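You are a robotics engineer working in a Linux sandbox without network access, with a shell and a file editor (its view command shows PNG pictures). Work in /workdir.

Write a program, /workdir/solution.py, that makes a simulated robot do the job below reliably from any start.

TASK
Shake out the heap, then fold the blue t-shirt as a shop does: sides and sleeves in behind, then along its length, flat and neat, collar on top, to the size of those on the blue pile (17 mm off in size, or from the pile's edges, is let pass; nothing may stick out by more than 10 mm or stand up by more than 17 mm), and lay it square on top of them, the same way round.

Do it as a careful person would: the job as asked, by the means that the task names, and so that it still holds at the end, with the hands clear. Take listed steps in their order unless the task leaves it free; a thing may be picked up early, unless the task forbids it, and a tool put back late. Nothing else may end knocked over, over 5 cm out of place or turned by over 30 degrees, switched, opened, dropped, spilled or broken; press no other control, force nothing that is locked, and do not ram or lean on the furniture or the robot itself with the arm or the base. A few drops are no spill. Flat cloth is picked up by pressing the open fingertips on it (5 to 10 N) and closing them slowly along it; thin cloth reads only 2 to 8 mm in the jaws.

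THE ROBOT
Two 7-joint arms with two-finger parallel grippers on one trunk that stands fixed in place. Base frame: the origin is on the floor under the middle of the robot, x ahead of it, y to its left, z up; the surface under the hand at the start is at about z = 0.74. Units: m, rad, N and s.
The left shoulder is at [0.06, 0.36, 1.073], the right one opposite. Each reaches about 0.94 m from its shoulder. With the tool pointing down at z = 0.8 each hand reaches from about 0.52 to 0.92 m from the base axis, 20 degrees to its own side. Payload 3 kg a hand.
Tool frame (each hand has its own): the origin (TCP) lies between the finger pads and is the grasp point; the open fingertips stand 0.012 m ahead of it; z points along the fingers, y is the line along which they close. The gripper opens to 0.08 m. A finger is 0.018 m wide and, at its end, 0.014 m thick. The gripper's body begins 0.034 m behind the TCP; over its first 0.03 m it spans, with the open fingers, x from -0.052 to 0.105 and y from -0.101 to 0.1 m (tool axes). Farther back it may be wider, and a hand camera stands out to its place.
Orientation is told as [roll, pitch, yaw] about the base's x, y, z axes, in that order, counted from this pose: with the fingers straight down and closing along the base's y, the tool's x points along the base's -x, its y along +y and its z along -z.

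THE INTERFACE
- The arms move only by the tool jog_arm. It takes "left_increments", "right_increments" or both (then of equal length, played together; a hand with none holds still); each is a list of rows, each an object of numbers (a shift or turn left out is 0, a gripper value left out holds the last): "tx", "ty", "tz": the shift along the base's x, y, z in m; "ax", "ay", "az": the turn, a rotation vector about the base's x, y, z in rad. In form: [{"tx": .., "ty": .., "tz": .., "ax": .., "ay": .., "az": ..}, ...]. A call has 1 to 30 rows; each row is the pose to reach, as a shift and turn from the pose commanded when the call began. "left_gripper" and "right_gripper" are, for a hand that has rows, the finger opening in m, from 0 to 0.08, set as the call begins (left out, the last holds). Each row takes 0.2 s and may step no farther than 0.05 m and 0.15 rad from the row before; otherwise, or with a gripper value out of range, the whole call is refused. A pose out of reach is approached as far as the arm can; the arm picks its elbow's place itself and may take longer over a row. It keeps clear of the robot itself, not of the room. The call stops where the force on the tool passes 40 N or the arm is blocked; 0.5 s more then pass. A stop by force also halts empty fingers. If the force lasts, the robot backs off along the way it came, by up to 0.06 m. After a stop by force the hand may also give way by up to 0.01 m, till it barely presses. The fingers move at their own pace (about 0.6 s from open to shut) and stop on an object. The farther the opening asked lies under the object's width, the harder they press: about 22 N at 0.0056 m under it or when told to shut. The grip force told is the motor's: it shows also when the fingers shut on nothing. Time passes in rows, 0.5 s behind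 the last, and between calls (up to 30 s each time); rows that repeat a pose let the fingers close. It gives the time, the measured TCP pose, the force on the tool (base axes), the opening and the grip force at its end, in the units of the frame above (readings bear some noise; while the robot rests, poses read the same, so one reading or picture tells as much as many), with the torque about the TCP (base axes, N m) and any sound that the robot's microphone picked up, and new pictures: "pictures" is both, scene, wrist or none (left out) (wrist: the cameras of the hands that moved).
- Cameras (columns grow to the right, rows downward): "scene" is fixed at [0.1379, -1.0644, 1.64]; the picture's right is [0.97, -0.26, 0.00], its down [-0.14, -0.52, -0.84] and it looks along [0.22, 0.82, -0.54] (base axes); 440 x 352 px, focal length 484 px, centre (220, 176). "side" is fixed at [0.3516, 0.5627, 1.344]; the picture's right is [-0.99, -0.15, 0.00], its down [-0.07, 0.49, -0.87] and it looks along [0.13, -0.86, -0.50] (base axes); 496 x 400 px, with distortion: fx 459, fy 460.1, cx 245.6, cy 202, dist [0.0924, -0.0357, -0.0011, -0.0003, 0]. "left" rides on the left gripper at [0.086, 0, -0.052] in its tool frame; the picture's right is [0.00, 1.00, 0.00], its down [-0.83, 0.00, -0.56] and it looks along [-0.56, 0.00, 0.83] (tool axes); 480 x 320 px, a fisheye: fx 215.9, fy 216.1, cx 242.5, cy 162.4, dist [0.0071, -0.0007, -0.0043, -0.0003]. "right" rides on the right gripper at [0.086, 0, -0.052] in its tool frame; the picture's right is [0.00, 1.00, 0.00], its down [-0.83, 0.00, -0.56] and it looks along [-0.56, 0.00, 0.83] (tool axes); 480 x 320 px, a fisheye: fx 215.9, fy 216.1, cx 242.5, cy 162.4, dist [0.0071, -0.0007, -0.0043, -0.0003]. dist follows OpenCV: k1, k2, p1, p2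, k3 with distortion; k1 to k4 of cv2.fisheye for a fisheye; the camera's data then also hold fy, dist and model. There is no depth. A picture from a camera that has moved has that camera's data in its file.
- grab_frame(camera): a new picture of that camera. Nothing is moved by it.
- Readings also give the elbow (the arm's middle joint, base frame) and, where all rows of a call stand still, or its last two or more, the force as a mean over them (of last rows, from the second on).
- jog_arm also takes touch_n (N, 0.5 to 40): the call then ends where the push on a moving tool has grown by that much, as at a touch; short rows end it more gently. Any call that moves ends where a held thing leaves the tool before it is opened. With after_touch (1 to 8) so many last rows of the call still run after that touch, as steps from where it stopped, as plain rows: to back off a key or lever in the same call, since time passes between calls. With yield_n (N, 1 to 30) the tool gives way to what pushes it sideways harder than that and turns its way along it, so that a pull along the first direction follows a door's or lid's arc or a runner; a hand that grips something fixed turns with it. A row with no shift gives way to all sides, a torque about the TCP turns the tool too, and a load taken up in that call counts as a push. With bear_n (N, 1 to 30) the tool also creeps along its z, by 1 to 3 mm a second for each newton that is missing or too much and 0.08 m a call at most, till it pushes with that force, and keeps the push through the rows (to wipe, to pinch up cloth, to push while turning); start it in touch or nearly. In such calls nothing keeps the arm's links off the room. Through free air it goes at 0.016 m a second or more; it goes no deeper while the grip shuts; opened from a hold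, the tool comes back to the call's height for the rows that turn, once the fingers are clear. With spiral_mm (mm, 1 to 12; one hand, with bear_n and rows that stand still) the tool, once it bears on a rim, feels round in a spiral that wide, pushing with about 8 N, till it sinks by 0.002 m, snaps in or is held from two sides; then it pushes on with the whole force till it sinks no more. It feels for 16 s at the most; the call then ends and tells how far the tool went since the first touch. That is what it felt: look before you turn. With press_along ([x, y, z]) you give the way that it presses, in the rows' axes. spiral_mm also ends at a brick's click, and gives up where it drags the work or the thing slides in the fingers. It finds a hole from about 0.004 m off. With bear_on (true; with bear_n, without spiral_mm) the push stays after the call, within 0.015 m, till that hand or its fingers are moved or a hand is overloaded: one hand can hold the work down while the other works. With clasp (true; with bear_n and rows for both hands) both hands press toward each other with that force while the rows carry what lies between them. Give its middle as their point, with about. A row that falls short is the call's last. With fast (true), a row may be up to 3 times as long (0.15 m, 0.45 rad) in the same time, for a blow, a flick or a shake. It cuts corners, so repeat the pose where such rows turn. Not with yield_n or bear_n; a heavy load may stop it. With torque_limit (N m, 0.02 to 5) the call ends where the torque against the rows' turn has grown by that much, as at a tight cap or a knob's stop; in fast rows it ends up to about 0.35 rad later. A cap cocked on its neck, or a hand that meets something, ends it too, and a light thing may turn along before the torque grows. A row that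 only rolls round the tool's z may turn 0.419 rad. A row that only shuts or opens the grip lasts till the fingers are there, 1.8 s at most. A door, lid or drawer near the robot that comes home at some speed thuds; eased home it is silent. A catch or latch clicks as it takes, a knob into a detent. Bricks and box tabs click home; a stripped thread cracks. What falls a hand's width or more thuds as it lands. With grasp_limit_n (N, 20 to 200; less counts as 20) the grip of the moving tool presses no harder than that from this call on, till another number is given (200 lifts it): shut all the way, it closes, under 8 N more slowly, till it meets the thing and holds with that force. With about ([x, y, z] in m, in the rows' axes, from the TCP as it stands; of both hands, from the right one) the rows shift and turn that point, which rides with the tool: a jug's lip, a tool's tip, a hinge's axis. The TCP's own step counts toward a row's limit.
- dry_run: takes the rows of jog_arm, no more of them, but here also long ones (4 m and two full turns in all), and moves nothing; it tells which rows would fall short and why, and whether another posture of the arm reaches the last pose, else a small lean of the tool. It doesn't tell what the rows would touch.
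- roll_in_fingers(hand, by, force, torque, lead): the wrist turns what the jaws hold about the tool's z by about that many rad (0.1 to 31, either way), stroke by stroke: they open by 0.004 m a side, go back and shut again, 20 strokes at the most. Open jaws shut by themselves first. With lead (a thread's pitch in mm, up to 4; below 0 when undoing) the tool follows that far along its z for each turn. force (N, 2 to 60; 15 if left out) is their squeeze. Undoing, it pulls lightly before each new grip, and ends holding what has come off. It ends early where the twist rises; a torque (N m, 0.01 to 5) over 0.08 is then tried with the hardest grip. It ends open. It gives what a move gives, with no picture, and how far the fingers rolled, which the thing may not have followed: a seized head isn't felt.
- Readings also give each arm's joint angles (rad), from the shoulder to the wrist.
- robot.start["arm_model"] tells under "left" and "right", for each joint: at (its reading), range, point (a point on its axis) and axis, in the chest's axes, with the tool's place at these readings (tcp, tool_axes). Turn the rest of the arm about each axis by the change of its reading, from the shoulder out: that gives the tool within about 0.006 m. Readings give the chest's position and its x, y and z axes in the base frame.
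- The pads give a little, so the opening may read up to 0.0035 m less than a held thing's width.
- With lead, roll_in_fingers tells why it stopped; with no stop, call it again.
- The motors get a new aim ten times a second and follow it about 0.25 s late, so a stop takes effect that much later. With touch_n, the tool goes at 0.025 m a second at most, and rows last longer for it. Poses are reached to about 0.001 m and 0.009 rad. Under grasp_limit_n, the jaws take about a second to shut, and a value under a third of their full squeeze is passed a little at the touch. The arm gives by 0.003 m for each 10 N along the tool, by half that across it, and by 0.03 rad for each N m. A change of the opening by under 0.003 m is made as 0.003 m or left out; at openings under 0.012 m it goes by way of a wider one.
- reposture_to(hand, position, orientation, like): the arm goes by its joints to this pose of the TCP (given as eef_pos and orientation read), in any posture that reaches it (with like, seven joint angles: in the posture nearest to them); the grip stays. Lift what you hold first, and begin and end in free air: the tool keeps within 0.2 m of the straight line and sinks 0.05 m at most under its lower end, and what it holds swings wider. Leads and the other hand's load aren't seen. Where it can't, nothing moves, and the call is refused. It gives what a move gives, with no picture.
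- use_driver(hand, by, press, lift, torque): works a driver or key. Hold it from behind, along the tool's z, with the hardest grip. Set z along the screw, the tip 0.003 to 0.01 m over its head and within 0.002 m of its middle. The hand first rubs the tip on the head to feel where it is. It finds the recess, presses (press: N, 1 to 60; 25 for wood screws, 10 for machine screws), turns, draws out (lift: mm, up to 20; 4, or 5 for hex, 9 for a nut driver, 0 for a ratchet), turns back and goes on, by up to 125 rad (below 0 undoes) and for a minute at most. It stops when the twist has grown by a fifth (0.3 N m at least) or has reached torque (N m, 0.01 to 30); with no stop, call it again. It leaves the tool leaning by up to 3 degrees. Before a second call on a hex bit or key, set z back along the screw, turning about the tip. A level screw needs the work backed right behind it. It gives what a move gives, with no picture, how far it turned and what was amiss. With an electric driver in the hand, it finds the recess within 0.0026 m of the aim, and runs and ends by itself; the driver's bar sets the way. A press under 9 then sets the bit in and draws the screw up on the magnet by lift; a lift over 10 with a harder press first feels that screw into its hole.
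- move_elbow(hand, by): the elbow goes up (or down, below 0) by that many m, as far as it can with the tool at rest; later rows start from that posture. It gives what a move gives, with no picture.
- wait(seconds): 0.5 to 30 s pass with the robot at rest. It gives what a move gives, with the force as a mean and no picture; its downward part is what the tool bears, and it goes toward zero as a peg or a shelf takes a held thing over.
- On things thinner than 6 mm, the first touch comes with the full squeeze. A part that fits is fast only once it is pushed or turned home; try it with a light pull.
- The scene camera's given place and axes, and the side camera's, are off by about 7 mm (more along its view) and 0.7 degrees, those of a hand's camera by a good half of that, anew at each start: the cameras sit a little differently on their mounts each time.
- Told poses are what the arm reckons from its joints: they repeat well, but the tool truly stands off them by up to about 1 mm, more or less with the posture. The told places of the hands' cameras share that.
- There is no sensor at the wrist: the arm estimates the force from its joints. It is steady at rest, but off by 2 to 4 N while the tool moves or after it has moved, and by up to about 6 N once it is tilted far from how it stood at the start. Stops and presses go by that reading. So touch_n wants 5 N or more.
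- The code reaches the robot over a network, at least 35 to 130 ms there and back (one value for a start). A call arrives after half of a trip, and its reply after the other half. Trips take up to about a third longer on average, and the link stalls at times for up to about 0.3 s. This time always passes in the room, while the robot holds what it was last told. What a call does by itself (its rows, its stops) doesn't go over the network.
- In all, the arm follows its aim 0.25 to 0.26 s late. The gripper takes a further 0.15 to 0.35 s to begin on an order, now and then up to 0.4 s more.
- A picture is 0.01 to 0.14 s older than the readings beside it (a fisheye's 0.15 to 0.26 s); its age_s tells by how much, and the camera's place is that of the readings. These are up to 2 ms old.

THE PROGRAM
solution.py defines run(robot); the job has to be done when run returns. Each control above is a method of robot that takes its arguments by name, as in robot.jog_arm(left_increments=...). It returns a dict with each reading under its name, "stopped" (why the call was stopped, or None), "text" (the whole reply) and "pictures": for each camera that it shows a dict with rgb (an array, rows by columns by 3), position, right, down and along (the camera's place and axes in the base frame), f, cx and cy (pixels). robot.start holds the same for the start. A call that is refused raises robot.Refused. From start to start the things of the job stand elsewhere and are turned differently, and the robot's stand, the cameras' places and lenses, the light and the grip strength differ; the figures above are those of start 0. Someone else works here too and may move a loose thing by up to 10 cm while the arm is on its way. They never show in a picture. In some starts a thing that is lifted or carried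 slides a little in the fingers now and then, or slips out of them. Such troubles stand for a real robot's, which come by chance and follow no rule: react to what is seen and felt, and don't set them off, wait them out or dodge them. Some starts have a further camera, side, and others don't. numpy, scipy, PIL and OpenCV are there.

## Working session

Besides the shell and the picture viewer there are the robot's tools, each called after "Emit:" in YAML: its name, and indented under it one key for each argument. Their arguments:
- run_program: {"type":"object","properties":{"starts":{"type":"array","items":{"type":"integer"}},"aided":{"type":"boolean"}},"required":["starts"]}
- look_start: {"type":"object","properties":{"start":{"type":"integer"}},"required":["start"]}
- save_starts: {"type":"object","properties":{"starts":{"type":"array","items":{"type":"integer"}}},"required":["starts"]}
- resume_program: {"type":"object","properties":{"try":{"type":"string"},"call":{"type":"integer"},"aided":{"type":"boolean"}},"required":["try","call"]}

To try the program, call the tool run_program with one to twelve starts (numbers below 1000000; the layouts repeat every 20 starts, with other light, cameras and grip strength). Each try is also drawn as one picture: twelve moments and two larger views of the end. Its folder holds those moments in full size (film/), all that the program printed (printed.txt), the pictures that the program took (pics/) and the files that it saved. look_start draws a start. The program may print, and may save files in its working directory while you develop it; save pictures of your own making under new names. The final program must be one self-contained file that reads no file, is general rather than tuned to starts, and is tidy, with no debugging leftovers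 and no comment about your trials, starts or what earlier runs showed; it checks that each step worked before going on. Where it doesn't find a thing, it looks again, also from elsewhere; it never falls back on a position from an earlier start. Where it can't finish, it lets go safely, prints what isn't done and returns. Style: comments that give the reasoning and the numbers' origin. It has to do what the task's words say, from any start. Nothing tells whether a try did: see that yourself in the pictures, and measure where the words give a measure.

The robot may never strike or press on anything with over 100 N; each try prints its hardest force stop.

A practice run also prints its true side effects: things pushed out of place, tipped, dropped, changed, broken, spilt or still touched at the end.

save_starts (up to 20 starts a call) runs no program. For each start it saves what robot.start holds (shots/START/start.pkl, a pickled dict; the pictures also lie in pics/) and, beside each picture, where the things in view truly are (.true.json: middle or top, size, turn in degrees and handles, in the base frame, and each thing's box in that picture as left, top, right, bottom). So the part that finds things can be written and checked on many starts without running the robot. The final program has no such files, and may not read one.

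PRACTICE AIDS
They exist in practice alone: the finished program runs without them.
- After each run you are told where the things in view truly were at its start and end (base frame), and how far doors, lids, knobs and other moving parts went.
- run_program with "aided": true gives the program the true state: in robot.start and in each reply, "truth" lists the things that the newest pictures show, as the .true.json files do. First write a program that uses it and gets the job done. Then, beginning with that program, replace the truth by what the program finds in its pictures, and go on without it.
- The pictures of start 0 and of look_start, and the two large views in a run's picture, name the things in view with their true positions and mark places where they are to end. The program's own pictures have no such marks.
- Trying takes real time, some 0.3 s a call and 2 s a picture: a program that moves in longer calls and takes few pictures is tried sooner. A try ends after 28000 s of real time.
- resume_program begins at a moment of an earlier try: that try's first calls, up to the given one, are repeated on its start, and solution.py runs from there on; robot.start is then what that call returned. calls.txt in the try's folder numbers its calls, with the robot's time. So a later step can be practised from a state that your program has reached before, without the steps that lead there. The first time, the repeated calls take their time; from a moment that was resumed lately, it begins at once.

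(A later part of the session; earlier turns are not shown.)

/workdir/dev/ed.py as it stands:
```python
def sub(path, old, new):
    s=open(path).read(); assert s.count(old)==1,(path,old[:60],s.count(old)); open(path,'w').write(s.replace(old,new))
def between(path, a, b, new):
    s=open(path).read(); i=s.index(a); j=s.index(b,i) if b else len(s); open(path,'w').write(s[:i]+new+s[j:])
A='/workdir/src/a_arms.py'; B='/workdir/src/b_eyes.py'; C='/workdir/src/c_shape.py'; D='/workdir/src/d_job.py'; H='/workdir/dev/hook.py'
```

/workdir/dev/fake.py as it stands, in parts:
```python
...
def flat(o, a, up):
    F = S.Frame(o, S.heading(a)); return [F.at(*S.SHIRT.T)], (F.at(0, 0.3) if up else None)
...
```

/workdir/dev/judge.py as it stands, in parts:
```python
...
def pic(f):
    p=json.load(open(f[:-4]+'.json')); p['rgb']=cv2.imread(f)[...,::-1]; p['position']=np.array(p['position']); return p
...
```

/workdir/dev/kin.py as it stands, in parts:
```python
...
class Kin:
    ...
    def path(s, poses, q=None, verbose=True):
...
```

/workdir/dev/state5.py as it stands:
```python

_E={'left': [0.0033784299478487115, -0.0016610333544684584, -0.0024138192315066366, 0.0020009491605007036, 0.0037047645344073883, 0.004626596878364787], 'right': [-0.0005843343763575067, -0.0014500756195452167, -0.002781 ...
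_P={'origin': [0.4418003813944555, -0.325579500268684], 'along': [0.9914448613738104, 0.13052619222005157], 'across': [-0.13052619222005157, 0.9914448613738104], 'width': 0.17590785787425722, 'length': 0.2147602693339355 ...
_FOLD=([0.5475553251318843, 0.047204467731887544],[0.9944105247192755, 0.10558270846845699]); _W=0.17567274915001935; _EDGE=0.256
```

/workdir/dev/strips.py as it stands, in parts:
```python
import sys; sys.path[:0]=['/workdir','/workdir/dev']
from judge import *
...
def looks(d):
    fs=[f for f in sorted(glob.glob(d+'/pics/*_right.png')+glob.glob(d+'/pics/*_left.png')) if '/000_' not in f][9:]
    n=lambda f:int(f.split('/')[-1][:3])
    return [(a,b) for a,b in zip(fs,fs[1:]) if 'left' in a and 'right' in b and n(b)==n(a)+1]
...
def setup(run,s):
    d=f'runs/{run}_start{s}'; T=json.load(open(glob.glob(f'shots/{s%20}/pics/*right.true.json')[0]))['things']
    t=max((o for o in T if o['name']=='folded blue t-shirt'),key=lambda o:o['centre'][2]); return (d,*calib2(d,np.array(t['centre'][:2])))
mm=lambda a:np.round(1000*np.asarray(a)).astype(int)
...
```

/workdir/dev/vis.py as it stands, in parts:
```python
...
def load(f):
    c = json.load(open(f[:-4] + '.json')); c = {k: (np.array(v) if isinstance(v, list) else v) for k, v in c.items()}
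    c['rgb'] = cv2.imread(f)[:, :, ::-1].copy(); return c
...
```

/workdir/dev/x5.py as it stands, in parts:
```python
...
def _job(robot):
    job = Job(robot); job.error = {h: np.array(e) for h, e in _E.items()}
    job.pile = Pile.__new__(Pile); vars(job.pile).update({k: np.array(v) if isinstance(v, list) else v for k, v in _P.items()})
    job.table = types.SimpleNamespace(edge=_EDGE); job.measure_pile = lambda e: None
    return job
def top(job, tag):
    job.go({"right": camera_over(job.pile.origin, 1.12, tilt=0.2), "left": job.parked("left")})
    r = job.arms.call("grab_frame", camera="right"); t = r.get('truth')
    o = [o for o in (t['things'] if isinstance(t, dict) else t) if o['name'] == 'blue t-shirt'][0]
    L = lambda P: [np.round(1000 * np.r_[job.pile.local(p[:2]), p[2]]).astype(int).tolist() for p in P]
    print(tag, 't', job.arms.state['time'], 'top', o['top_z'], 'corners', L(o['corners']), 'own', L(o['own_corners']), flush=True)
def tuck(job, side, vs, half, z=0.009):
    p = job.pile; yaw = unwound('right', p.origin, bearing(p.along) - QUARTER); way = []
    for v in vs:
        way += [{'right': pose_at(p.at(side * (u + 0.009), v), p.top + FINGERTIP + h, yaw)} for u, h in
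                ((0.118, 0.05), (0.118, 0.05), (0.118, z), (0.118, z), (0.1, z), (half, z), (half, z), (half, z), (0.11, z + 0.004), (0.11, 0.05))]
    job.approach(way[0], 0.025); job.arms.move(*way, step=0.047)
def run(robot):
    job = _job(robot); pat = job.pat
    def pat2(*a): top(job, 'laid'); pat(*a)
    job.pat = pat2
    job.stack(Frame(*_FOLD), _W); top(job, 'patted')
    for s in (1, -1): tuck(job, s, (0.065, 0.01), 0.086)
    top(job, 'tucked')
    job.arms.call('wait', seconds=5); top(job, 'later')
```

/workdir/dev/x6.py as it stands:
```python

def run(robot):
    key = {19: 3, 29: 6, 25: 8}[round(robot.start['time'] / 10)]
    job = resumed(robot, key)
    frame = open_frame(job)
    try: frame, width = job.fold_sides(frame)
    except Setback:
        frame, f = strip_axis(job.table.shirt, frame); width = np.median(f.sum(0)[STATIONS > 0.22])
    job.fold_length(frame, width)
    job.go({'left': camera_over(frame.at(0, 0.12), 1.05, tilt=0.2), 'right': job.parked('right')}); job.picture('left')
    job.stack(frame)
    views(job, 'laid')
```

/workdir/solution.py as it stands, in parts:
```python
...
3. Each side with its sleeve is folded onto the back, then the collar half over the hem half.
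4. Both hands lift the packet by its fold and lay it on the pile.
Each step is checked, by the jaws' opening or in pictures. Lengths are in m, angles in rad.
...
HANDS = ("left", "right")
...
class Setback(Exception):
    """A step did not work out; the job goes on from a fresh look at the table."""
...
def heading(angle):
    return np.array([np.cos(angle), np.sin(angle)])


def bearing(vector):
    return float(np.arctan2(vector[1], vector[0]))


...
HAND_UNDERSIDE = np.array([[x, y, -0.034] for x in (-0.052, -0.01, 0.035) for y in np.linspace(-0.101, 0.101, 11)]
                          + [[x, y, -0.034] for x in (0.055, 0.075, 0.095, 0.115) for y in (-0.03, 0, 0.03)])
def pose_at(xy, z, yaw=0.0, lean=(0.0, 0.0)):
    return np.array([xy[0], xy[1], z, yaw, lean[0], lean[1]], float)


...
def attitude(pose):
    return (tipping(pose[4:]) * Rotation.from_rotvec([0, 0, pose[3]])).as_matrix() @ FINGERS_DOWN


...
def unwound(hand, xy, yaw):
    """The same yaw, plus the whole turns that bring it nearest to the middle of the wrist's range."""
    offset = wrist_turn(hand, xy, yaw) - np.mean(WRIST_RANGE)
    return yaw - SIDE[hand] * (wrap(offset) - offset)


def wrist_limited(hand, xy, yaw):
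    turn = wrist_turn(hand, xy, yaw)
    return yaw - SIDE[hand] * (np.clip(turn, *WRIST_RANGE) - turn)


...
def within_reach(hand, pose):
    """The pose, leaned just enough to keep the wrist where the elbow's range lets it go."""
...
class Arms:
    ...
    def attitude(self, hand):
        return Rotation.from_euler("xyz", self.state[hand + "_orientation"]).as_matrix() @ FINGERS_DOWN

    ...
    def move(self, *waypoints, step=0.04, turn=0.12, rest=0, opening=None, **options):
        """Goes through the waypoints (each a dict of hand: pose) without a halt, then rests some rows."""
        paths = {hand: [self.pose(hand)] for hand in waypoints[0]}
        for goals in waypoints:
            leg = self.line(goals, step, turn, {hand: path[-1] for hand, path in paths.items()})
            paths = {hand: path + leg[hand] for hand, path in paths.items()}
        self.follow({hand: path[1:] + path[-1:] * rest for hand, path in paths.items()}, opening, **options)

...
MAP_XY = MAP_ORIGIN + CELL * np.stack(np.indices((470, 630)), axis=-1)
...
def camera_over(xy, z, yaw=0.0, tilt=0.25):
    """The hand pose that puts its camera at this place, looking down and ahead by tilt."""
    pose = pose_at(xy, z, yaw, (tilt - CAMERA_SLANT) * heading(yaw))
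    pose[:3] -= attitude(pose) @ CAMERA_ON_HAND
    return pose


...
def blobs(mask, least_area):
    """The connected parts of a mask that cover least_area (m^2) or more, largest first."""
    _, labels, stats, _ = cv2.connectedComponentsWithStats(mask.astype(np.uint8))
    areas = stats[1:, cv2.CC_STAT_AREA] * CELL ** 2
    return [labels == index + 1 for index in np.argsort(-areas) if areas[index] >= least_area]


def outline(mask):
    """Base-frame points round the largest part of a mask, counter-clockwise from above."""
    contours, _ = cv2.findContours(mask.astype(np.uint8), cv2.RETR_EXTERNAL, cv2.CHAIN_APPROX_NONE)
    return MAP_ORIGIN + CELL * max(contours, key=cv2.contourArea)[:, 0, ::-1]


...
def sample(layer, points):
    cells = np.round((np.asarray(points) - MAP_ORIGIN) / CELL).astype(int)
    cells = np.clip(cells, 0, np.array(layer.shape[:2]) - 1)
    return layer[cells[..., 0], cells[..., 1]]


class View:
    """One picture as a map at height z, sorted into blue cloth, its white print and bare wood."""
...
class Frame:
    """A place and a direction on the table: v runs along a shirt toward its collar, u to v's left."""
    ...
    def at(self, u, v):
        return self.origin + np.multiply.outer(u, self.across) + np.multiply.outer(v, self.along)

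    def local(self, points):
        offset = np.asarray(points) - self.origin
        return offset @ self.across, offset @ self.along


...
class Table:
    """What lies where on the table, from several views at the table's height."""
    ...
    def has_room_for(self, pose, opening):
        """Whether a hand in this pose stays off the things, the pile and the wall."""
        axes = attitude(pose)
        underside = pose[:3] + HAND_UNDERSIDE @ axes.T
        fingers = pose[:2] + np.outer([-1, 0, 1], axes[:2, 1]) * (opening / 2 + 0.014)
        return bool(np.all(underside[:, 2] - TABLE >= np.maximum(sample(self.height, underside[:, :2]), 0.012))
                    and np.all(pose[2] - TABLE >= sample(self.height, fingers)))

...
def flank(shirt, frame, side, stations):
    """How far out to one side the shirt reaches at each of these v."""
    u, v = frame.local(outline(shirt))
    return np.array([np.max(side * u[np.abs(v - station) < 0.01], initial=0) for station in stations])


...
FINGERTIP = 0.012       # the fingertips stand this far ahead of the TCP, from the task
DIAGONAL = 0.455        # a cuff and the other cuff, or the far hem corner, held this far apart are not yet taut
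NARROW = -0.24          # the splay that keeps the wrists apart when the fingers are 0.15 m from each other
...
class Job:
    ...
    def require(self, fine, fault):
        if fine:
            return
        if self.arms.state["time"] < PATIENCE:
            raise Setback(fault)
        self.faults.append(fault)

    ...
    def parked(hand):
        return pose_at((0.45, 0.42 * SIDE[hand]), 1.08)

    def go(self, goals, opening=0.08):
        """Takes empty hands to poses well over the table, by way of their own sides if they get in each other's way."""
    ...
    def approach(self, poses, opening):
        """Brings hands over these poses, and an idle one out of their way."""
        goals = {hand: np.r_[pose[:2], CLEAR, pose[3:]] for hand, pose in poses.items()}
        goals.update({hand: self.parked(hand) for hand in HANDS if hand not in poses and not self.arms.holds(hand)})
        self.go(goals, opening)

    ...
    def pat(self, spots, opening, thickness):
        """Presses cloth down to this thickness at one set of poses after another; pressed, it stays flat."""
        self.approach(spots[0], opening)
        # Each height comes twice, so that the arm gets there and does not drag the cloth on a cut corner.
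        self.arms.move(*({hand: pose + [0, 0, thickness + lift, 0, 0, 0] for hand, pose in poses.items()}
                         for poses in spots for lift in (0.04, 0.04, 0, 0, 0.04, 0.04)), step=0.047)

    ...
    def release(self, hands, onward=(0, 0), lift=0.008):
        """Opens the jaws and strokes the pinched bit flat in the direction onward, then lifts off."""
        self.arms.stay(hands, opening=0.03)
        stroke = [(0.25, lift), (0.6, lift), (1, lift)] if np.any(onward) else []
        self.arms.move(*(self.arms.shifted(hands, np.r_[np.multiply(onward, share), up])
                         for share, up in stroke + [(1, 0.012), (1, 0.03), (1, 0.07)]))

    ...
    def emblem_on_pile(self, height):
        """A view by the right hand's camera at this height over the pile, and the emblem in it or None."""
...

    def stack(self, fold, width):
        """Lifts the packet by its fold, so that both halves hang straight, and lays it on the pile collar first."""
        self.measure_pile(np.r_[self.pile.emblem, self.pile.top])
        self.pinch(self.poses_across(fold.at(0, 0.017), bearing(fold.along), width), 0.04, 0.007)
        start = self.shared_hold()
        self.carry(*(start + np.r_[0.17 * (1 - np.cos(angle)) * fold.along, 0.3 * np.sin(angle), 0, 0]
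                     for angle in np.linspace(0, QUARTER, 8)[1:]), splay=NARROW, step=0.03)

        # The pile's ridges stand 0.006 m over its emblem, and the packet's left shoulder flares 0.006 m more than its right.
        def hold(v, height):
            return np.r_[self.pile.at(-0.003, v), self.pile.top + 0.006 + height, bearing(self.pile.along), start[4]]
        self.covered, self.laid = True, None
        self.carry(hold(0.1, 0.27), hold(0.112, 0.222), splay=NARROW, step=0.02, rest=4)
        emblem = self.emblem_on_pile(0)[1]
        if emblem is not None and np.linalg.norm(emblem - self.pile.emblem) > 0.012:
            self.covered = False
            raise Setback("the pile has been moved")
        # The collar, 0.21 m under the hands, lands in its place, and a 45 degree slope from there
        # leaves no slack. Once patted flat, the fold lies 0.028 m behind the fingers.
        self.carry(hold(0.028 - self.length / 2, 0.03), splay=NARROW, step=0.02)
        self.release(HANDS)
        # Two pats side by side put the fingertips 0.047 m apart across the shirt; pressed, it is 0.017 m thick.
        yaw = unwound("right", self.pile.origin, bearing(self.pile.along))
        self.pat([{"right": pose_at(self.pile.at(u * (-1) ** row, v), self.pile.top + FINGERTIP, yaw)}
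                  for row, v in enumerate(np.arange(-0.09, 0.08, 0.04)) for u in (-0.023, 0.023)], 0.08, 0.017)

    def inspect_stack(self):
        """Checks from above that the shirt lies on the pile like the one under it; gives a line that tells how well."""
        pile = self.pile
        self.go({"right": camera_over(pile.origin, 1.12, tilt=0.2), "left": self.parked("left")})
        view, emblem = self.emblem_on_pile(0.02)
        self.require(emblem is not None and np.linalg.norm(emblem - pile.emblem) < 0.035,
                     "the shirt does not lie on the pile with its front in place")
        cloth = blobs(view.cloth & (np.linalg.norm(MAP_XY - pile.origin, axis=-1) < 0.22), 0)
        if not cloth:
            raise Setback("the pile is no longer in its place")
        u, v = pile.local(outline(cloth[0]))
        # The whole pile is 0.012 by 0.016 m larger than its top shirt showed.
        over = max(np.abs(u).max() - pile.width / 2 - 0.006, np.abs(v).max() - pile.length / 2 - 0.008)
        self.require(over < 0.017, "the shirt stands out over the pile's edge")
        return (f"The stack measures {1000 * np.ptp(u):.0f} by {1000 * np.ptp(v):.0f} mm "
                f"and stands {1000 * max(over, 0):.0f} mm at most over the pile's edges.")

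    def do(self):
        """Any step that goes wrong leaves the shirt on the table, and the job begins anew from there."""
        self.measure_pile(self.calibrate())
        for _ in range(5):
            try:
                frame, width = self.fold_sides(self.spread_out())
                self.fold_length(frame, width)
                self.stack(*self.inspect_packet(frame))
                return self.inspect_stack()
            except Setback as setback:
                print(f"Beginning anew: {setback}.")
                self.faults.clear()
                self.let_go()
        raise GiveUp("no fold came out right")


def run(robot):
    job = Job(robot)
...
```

View /workdir/view/m.png

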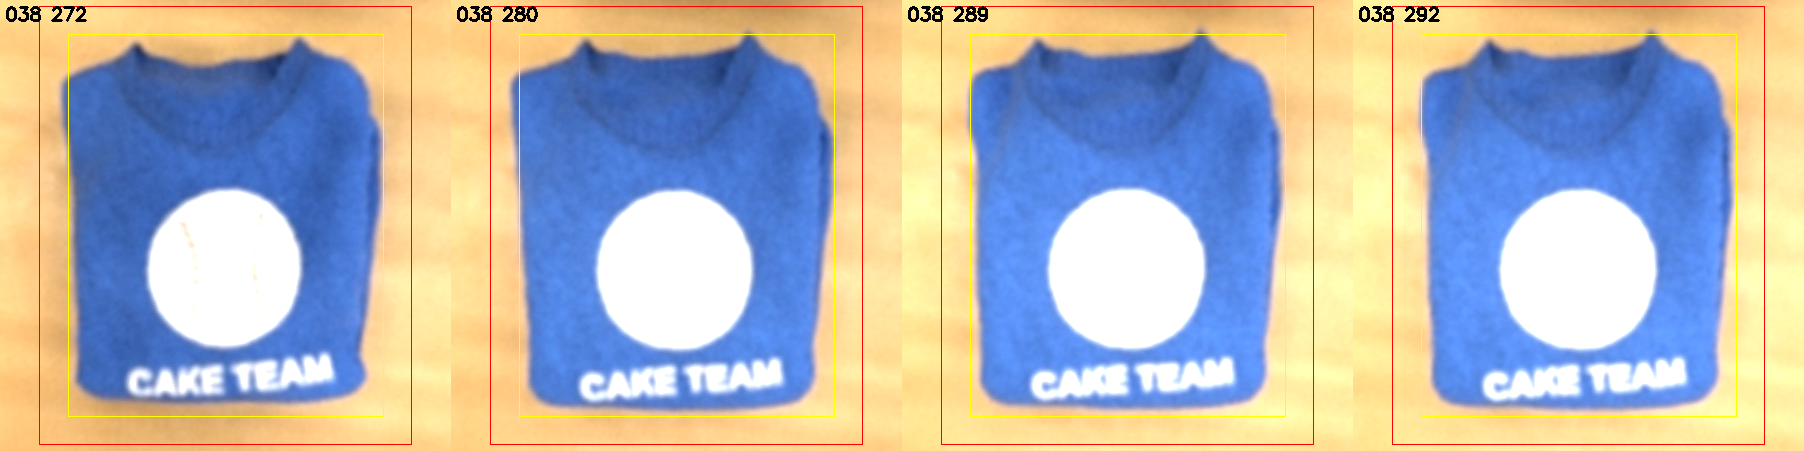

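```bash
cd /workdir; cat > /tmp/e5.py <<'EOF'
import sys; sys.path.insert(0,'/workdir/dev')
from ed import *
between(D,'''        self.release(HANDS)
        # Two pats''','    def do(','''        self.release(HANDS)

    def look_at_stack(self):
        """From above: the mask of the pile with the shirt on it, and the shirt's emblem or None."""
        self.go({"right": camera_over(self.pile.origin, 1.12, tilt=0.2), "left": self.parked("left")})
        view, emblem = self.emblem_on_pile(0.02)
        cloth = blobs(view.cloth & (np.linalg.norm(MAP_XY - self.pile.origin, axis=-1) < 0.22), 0)
        if not cloth:
            raise Setback("the pile is no longer in its place")
        return cloth[0], emblem

    def nudge_side(self, stack, side):
        """Hanging lets the shoulders flare; the fingers' flanks push this side back in line with the pile."""
        pile, poses = self.pile, []
        for v in (0.01, 0.065):
            edge = flank(stack, pile, side, v + np.array([-0.02, 0, 0.02])).max()
            if not 0.002 < edge - pile.width / 2 < 0.03:
                continue
            # The cloth springs back by 0.006 m, and would buckle if pushed by much more than twice that.
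            start, end = edge + 0.008, max(pile.width / 2 - 0.005, edge - 0.015)
            # The camera stays over the shirt, and the fingertips 0.004 m over the ridges of the pile.
            place = pile.at(side * start, v)
            yaw = wrist_limited("right", place, unwound("right", place, bearing(side * pile.across)))
            poses += [pose_at(pile.at(side * (u + FINGER_WIDTH / 2), v), pile.top + 0.01 + FINGERTIP + lift, yaw)
                      for u, lift, rows in ((start, 0.04, 2), (start, 0, 2), (end, 0, 3), (start, 0.004, 1), (start, 0.04, 1))
                      for _ in range(rows)]
        if poses and all(self.table.has_room_for(pose, 0.025) for pose in poses):
            self.approach({"right": poses[0]}, 0.025)
            self.arms.move(*({"right": pose} for pose in poses), step=0.047)

    def neaten(self):
        """Squares up the sides of the shirt on the pile, and pats it flat."""
        pile, stack = self.pile, self.look_at_stack()[0]
        for side in (1, -1):
            self.nudge_side(stack, side)
        # Two pats side by side put the fingertips 0.047 m apart across the shirt; pressed, it is 0.017 m thick.
        yaw = unwound("right", pile.origin, bearing(pile.along))
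        self.pat([{"right": pose_at(pile.at(u * (-1) ** row, v), pile.top + FINGERTIP, yaw)}
                  for row, v in enumerate(np.arange(-0.09, 0.08, 0.04)) for u in (-0.023, 0.023)], 0.08, 0.017)

    def inspect_stack(self):
        """Checks that the shirt lies on the pile like the one under it; gives a line that tells how well."""
        pile = self.pile
        stack, emblem = self.look_at_stack()
        self.require(emblem is not None and np.linalg.norm(emblem - pile.emblem) < 0.035,
                     "the shirt does not lie on the pile with its front in place")
        u, v = pile.local(outline(stack))
        # The whole pile is 0.012 by 0.016 m larger than its top shirt showed.
        over = max(np.abs(u).max() - pile.width / 2 - 0.006, np.abs(v).max() - pile.length / 2 - 0.008)
        self.require(over < 0.017, "the shirt stands out over the pile's edge")
        return (f"The stack measures {1000 * np.ptp(u):.0f} by {1000 * np.ptp(v):.0f} mm "
                f"and stands {1000 * max(over, 0):.0f} mm at most over the pile's edges.")

''')
sub(D,'''                return self.inspect_stack()''','''                self.neaten()
                return self.inspect_stack()''')
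sub(D,'''DIAGONAL = 0.455 ''','''FINGER_WIDTH = 0.018    # from the task
DIAGONAL = 0.455 ''')
sub(A,"4. Both hands lift the packet by its fold and lay it on the pile.","4. Both hands lift the packet by its fold and lay it on the pile, where it is squared up and patted flat.")
EOF
python3 /tmp/e5.py; cat src/*.py > solution.py; python3 dev/lint.py | grep -v "^unused\|undefined [xy] top"
cat > /tmp/clr.py <<'EOF'
import sys; sys.path[:0]=['/workdir','/workdir/dev']
from strips import *
for s in range(20):
    T={}
    for f in glob.glob(f'shots/{s}/pics/*.true.json'):
        for o in json.load(open(f))['things']: T[(o['name'],tuple(o['centre']))]=o
    T=list(T.values()); t=max((o for o in T if o['name']=='folded blue t-shirt'),key=lambda o:o['centre'][2]); F=S.Frame(t['centre'][:2],S.heading(np.radians(t['yaw']+90)))
    out=[]
    for side in (1,-1):
        pl=F.at(side*0.111,0.065); y0=S.unwound('right',pl,S.bearing(side*F.across)); y=S.wrist_limited('right',pl,y0)
        p=S.pose_at(F.at(side*0.12,0.065),0.799,y); q=S.within_reach('right',p); U=q[:3]+S.HAND_UNDERSIDE@S.attitude(q).T
        d=min(((np.linalg.norm(U[:,:2]-o['centre'][:2],axis=1).min(),o['name']) for o in T if 'shirt' not in o['name'] and o.get('foot_top_z',[0,0])[1]>0.822),default=(9,''))
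        out.append((round(np.degrees(y-y0)),round(np.linalg.norm(q[4:]),2),round(1000*d[0]),d[1][:6]))
    print(s,t['centre'][:2],t['yaw']+90,out)
for s in range(110,120):
    d,E,pile=setup('037',s); L=looks(d); tab=None
    for pr in ([L[0]+L[1]]+[L[-2],L[-1]]):
        tab=S.Table([S.View(pic(f),E['left' if 'left' in f else 'right'],0.743) for f in pr],pile,tab)
    print(s,round(pile.top,4),round(pile.width,3),[tab.has_room_for(S.pose_at(pile.at(k*0.118,v),pile.top+0.022,S.bearing(k*pile.across)),0.025) for k in (1,-1) for v in (0.01,0.065)])
EOF
python3 /tmp/clr.py
```

```text
0 [0.438, -0.314] 15.0 [(0, np.float64(0.0), 290, 'icing '), (0, np.float64(0.0), 103, 'icing ')]
1 [0.46, -0.351] 0.0 [(0, np.float64(0.0), 244, 'icing '), (0, np.float64(0.0), 67, 'icing ')]
2 [0.445, -0.357] 12.0 [(0, np.float64(0.0), 245, 'icing '), (0, np.float64(0.0), 62, 'icing ')]
3 [0.572, -0.302] -12.0 [(0, np.float64(0.0), 274, 'icing '), (0, np.float64(0.0), 94, 'icing ')]
4 [0.457, -0.334] 32.0 [(0, np.float64(0.0), 279, 'icing '), (0, np.float64(0.0), 96, 'icing ')]
5 [0.421, -0.369] 10.0 [(0, np.float64(0.0), 232, 'icing '), (0, np.float64(0.0), 54, 'icing ')]
6 [0.424, -0.343] -19.0 [(0, np.float64(0.0), 223, 'icing '), (0, np.float64(0.0), 38, 'icing ')]
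7 [0.486, -0.447] -6.0 [(0, np.float64(0.0), 240, 'icing '), (0, np.float64(0.0), 63, 'icing ')]
8 [0.499, -0.373] -1.0 [(0, np.float64(0.0), 220, 'icing '), (0, np.float64(0.0), 43, 'icing ')]
9 [0.491, -0.343] -3.0 [(0, np.float64(0.0), 249, 'icing '), (0, np.float64(0.0), 72, 'icing ')]
10 [0.559, -0.343] -15.0 [(0, np.float64(0.0), 227, 'icing '), (0, np.float64(0.0), 44, 'icing ')]
11 [0.458, -0.377] 7.0 [(0, np.float64(0.0), 224, 'icing '), (0, np.float64(0.0), 41, 'icing ')]
12 [0.442, -0.326] 7.0 [(0, np.float64(0.0), 273, 'icing '), (0, np.float64(0.0), 94, 'icing ')]
13 [0.494, -0.414] -6.0 [(0, np.float64(0.0), 271, 'icing '), (0, np.float64(0.0), 92, 'icing ')]
14 [0.397, -0.323] 2.0 [(0, np.float64(0.0), 274, 'icing '), (0, np.float64(0.0), 95, 'icing ')]
15 [0.416, -0.359] -9.0 [(0, np.float64(0.0), 224, 'icing '), (0, np.float64(0.0), 36, 'icing ')]
16 [0.449, -0.333] 18.0 [(0, np.float64(0.0), 273, 'icing '), (0, np.float64(0.0), 82, 'icing ')]
17 [0.431, -0.338] 6.0 [(0, np.float64(0.0), 261, 'icing '), (0, np.float64(0.0), 83, 'icing ')]
18 [0.418, -0.337] 12.0 [(0, np.float64(0.0), 266, 'icing '), (0, np.float64(0.0), 83, 'icing ')]
19 [0.458, -0.409] -14.0 [(0, np.float64(0.0), 263, 'icing '), (0, np.float64(0.0), 79, 'icing ')]
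110 0.7773 0.174 [True, True, False, False]
111 0.7751 0.177 [True, True, False, False]
112 0.7762 0.176 [True, True, False, True]
113 0.7764 0.174 [True, True, True, True]
114 0.7774 0.175 [True, True, False, False]
115 0.779 0.175 [True, True, False, False]
116 0.7773 0.174 [True, True, False, True]
117 0.7793 0.172 [True, True, False, False]
118 0.7763 0.176 [True, True, False, True]
119 0.7766 0.176 [True, True, True, False]
```

```bash
cd /workdir; cat > /tmp/e6.py <<'EOF'
import sys; sys.path.insert(0,'/workdir/dev')
from ed import *
sub(D,'''"""From above: the mask of the pile with the shirt on it, and the shirt's emblem or None."""''','''"""From above: masks of the pile with the shirt on it and of the bare wood, and the emblem or None."""''')
sub(D,'return cloth[0], emblem','return cloth[0], view.wood, emblem')
between(D,'    def nudge_side(','        # Two pats side','''    def nudge_side(self, stack, wood, side):
        """Hanging lets the shoulders flare; the fingers' flanks push this side back in line with the pile."""
        pile, poses = self.pile, []
        for v in (0.01, 0.065):
            edge = flank(stack, pile, side, v + np.array([-0.02, 0, 0.02])).max()
            # The cloth springs back by 0.006 m, and would buckle if pushed by much more than twice that.
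            outside, inside = (pile.at(side * (u + FINGER_WIDTH / 2), v)
                               for u in (edge + 0.008, max(pile.width / 2 - 0.005, edge - 0.015)))
            if not (0.002 < edge - pile.width / 2 < 0.03 and sample(wood, outside)):
                continue
            # The camera stays over the shirt, and the fingertips 0.004 m over the ridges of the pile.
            yaw = wrist_limited("right", outside, unwound("right", outside, bearing(side * pile.across)))
            over, beside, pushed = (pose_at(xy, pile.top + 0.01 + FINGERTIP + lift, yaw)
                                    for xy, lift in ((outside, 0.04), (outside, 0), (inside, 0)))
            poses += [over, over, beside, beside, pushed, pushed, pushed, beside, over]     # repeats let the arm catch up
        if poses:
            self.approach({"right": poses[0]}, 0.025)
            self.arms.move(*({"right": pose} for pose in poses), step=0.047)

    def neaten(self):
        """Squares up the sides of the shirt on the pile, and pats it flat."""
        pile = self.pile
        stack, wood, _ = self.look_at_stack()
        for side in (1, -1):
            self.nudge_side(stack, wood, side)
''')
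sub(D,'stack, emblem = self.look_at_stack()','stack, _, emblem = self.look_at_stack()')
EOF
python3 /tmp/e6.py; cat src/*.py > solution.py; python3 dev/lint.py | grep -v "^unused\|undefined [xy] top"
python3 - <<'EOF'
s=open('/workdir/dev/x5.py').read(); s=s[:s.index('def tuck')]+'''def run(robot):
    job = _job(robot); pat = job.pat
    def pat2(*a): top(job, 'nudged'); pat(*a)
    job.pat = pat2
    job.stack(Frame(*_FOLD), _W); job.neaten(); top(job, 'patted')
'''
open('/workdir/dev/x6.py','w').write(s)
EOF
cat > /tmp/w.py <<'EOF'
import sys; sys.path[:0]=['/workdir','/workdir/dev']
from strips import *
import types
for s in range(110,120):
    d,E,pile=setup('037',s); job=S.Job(types.SimpleNamespace(start={'time':0})); job.pile=pile; job.error=E
    job.go=lambda *a,**k:None; job.approach=lambda *a:None; job.picture=lambda h:pic(sorted(glob.glob(d+'/pics/*_right.png'))[-1]); out=[]
    job.arms.move=lambda *w,**k:out.append([(mm(pile.local(w[i]['right'][:2])).tolist(),int(mm(pile.local(w[i+4]['right'][:2]))[0])) for i in range(0,len(w),9)])
    st,wood,_=job.look_at_stack()
    for k in (1,-1): job.nudge_side(st,wood,k)
    print(s,out,[mm(S.flank(st,pile,k,(0.01,0.065))).tolist() for k in (1,-1)])
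EOF
python3 /tmp/w.py; cat src/*.py dev/state5.py dev/x6.py > solution.py
```

```text
110 [[([112, 10], 91), ([114, 65], 91)], [([-114, 10], -91), ([-113, 65], -91)]] [[94, 97], [96, 96]]
111 [[([113, 10], 93), ([113, 65], 93)], [([-121, 65], -98)]] [[95, 96], [104, 102]]
112 [[([115, 10], 92), ([118, 65], 95)], [([-113, 10], -92), ([-114, 65], -92)]] [[97, 101], [94, 97]]
113 [[([110, 10], 91), ([111, 65], 91)], [([-116, 10], -93), ([-115, 65], -92)]] [[92, 93], [98, 96]]
114 [[([119, 10], 96), ([123, 65], 100)], [([-108, 10], -91), ([-108, 65], -91)]] [[101, 106], [90, 91]]
115 [[([110, 10], 92), ([111, 65], 92)], [([-115, 10], -92), ([-116, 65], -93)]] [[92, 94], [98, 98]]
116 [[([113, 10], 91), ([112, 65], 91)], [([-117, 10], -94), ([-119, 65], -96)]] [[95, 93], [100, 102]]
117 [[([113, 10], 90), ([113, 65], 90)], [([-111, 10], -90), ([-113, 65], -90)]] [[93, 96], [94, 96]]
118 [[([117, 10], 94), ([118, 65], 95)], [([-114, 10], -92), ([-114, 65], -92)]] [[98, 101], [97, 97]]
119 [[([119, 10], 96), ([119, 65], 96)], [([-117, 10], -94), ([-117, 65], -94)]] [[99, 102], [99, 99]]
```

Emit:
resume_program:
  try: "037_start112"
  call: 217
  aided: true

```text
start 112: the program ran to its end; ended at 460 s after 29 calls; force stops 0; side effects: none; picture: runs/039_start112/film.png
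truly, at the start (base frame, m): blue t-shirt middle [0.412, -0.063, 0.774], its own corners (two of the hem, then the upper outer ends) [[0.423, -0.029, 0.741], [0.434, -0.087, 0.742], [0.421, -0.175, 0.741], [0.369, -0.01, 0.741]], the middle of its top edge [0.417, -0.087, 0.797], 18% lying open; folded blue t-shirt middle [0.442, -0.326, 0.771], turned -83.0 degrees; folded blue t-shirt middle [0.454, -0.316, 0.75], turned -85.0 degrees; icing bottle middle [0.548, -0.59, 0.791], turned -90.0 degrees; washing basket middle [0.734, -0.351, 0.777], turned -84.0 degrees; icing bottle middle [0.468, -0.59, 0.791], turned -90.0 degrees; icing bottle middle [0.388, -0.59, 0.791], turned -90.0 degrees; grass nozzle middle [0.498, -0.66, 0.756], turned -90.0 degrees; star nozzle middle [0.438, -0.66, 0.759], turned -90.0 degrees; round nozzle middle [0.378, -0.66, 0.758], turned -90.0 degrees
truly, at the end (base frame, m): blue t-shirt middle [0.434, -0.327, 0.794], its own corners (two of the hem, then the upper outer ends) [[0.511, -0.309, 0.792], [0.495, -0.343, 0.788], [0.476, -0.269, 0.799], [0.451, -0.32, 0.786]], the middle of its top edge [0.547, -0.31, 0.783], 27% lying open; folded blue t-shirt middle [0.442, -0.326, 0.771], turned -83.0 degrees; folded blue t-shirt middle [0.454, -0.316, 0.75], turned -85.0 degrees; small dropper bottle middle [0.348, 0.411, 0.773], turned -65.0 degrees; small dropper bottle middle [0.348, 0.495, 0.773], turned -115.0 degrees; colour holder middle [0.418, 0.495, 0.753], turned -90.0 degrees; small dropper bottle middle [0.308, 0.453, 0.773], turned -90.0 degrees; small dropper bottle middle [0.308, 0.369, 0.773], turned -115.0 degrees; small dropper bottle middle [0.308, 0.537, 0.773], turned -65.0 degrees; striped tea towel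 middle [0.607, 0.504, 0.767], its own corners [[0.62, 0.646, 0.766], [0.542, 0.504, 0.745], [0.688, 0.402, 0.747], [0.677, 0.488, 0.745]], 20% lying open; small dropper bottle middle [0.348, 0.579, 0.773], turned -90.0 degrees; washing basket middle [0.734, -0.351, 0.777], turned -84.0 degrees; icing bottle middle [0.468, -0.59, 0.791], turned -90.0 degrees; towel tray middle [0.593, 0.495, 0.752], turned -90.0 degrees; icing bottle middle [0.548, -0.59, 0.791], turned -90.0 degrees; icing bottle middle [0.388, -0.59, 0.791], turned -90.0 degrees
nudged t 441.0 top 0.819 corners [[86, -94, 791], [-84, -97, 793], [-49, 118, 785], [92, 90, 788]] own [[7, 71, 796], [-25, 50, 792], [53, 39, 804], [4, 11, 786]]
patted t 459.5 top 0.812 corners [[85, -100, 787], [-84, -101, 783], [-50, 121, 786], [95, 92, 791]] own [[7, 71, 792], [-24, 50, 788], [52, 41, 799], [4, 10, 786]]
```

```bash
cd /workdir; cat src/*.py > solution.py; cp solution.py /tmp/solution_040.py; python3 dev/judge3.py 039; python3 dev/fake.py 2>&1 | tail -1; awk 'length>125 {print NR": "length}' solution.py; diff /tmp/solution_037.py solution.py | head -90
```

```text
039 273 L [88 88 88 90 90 90 92 94 96] R [85 81 82 84 86 90 95 98 99] ext [196. 216.]
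039 283 L [89 89 89 90 88 88 88 90 91] R [85 81 81 83 84 87 90 93 96] ext [186. 217.]
039 290 L [88 88 90 90 92 92 93 94 94] R [83 83 84 86 88 90 94 96 98] ext [192. 225.]
The shirt lies folded on the pile. The stack measures 167 by 203 mm and stands 0 mm at most over the pile's edges.
6c6
< 4. Both hands lift the packet by its fold and lay it on the pile.
---
> 4. Both hands lift the packet by its fold and lay it on the pile, where it is squared up and patted flat.
679a680
> FINGER_WIDTH = 0.018    # from the task
1407a1409,1443
> 
>     def look_at_stack(self):
>         """From above: masks of the pile with the shirt on it and of the bare wood, and the emblem or None."""
>         self.go({"right": camera_over(self.pile.origin, 1.12, tilt=0.2), "left": self.parked("left")})
>         view, emblem = self.emblem_on_pile(0.02)
>         cloth = blobs(view.cloth & (np.linalg.norm(MAP_XY - self.pile.origin, axis=-1) < 0.22), 0)
>         if not cloth:
>             raise Setback("the pile is no longer in its place")
>         return cloth[0], view.wood, emblem
> 
>     def nudge_side(self, stack, wood, side):
>         """Hanging lets the shoulders flare; the fingers' flanks push this side back in line with the pile."""
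>         pile, poses = self.pile, []
>         for v in (0.01, 0.065):
>             edge = flank(stack, pile, side, v + np.array([-0.02, 0, 0.02])).max()
>             # The cloth springs back by 0.006 m, and would buckle if pushed by much more than twice that.
>             outside, inside = (pile.at(side * (u + FINGER_WIDTH / 2), v)
>                                for u in (edge + 0.008, max(pile.width / 2 - 0.005, edge - 0.015)))
>             if not (0.002 < edge - pile.width / 2 < 0.03 and sample(wood, outside)):
>                 continue
>             # The camera stays over the shirt, and the fingertips 0.004 m over the ridges of the pile.
>             yaw = wrist_limited("right", outside, unwound("right", outside, bearing(side * pile.across)))
>             over, beside, pushed = (pose_at(xy, pile.top + 0.01 + FINGERTIP + lift, yaw)
>                                     for xy, lift in ((outside, 0.04), (outside, 0), (inside, 0)))
>             poses += [over, over, beside, beside, pushed, pushed, pushed, beside, over]     # repeats let the arm catch up
>         if poses:
>             self.approach({"right": poses[0]}, 0.025)
>             self.arms.move(*({"right": pose} for pose in poses), step=0.047)
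> 
>     def neaten(self):
>         """Squares up the sides of the shirt on the pile, and pats it flat."""
>         pile = self.pile
>         stack, wood, _ = self.look_at_stack()
>         for side in (1, -1):
>             self.nudge_side(stack, wood, side)
1409,1410c1445,1446
<         yaw = unwound("right", self.pile.origin, bearing(self.pile.along))
<         self.pat([{"right": pose_at(self.pile.at(u * (-1) ** row, v), self.pile.top + FINGERTIP, yaw)}
---
>         yaw = unwound("right", pile.origin, bearing(pile.along))
>         self.pat([{"right": pose_at(pile.at(u * (-1) ** row, v), pile.top + FINGERTIP, yaw)}
1414c1450
<         """Checks from above that the shirt lies on the pile like the one under it; gives a line that tells how well."""
---
>         """Checks that the shirt lies on the pile like the one under it; gives a line that tells how well."""
1416,1417c1452
<         self.go({"right": camera_over(pile.origin, 1.12, tilt=0.2), "left": self.parked("left")})
<         view, emblem = self.emblem_on_pile(0.02)
---
>         stack, _, emblem = self.look_at_stack()
1420,1423c1455
<         cloth = blobs(view.cloth & (np.linalg.norm(MAP_XY - pile.origin, axis=-1) < 0.22), 0)
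<         if not cloth:
<             raise Setback("the pile is no longer in its place")
<         u, v = pile.local(outline(cloth[0]))
---
>         u, v = pile.local(outline(stack))
1437a1470
>                 self.neaten()
```

View /workdir/view/m.png

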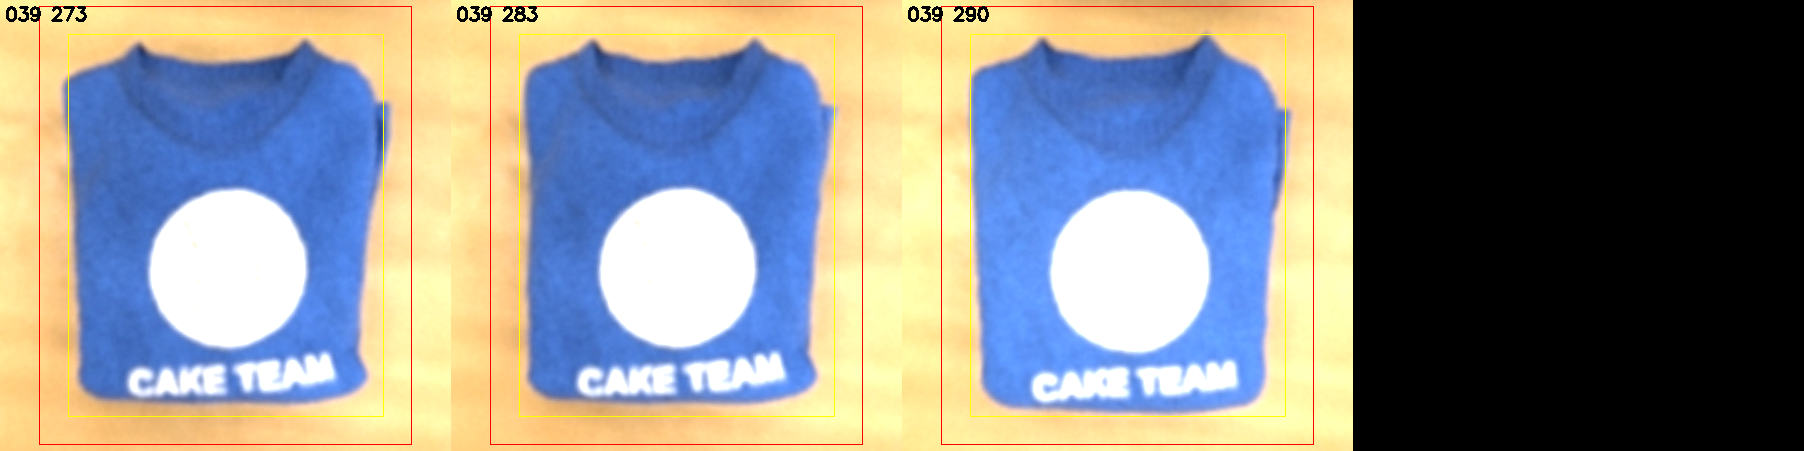

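```bash
cd /workdir; cat > /tmp/e7.py <<'EOF'
import sys; sys.path.insert(0,'/workdir/dev')
from ed import *
between(D,'    def neaten(','    def inspect_stack(','''    def square_up(self):
        stack, wood, _ = self.look_at_stack()
        for side in (1, -1):
            self.nudge_side(stack, wood, side)

    def neaten(self):
        """Pats the shirt flat on the pile. That spreads it by 0.006 m, so it is squared up before and after."""
        pile = self.pile
        self.square_up()
        # Two pats side by side put the fingertips 0.047 m apart across the shirt; pressed, it is 0.017 m thick.
        yaw = unwound("right", pile.origin, bearing(pile.along))
        self.pat([{"right": pose_at(pile.at(u * (-1) ** row, v), pile.top + FINGERTIP, yaw)}
                  for row, v in enumerate(np.arange(-0.09, 0.08, 0.04)) for u in (-0.023, 0.023)], 0.08, 0.017)
        self.square_up()

''')
sub(D,'if not (0.002 < edge - pile.width / 2 < 0.03 and','if not (0.004 < edge - pile.width / 2 < 0.03 and')
EOF
python3 /tmp/e7.py; cat src/*.py > solution.py; cp solution.py /tmp/solution_040.py; python3 dev/lint.py | grep -v "^unused\|undefined [xy] top"; python3 dev/fake.py 2>&1 | tail -1
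```

```text
The shirt lies folded on the pile. The stack measures 167 by 203 mm and stands 0 mm at most over the pile's edges.
```

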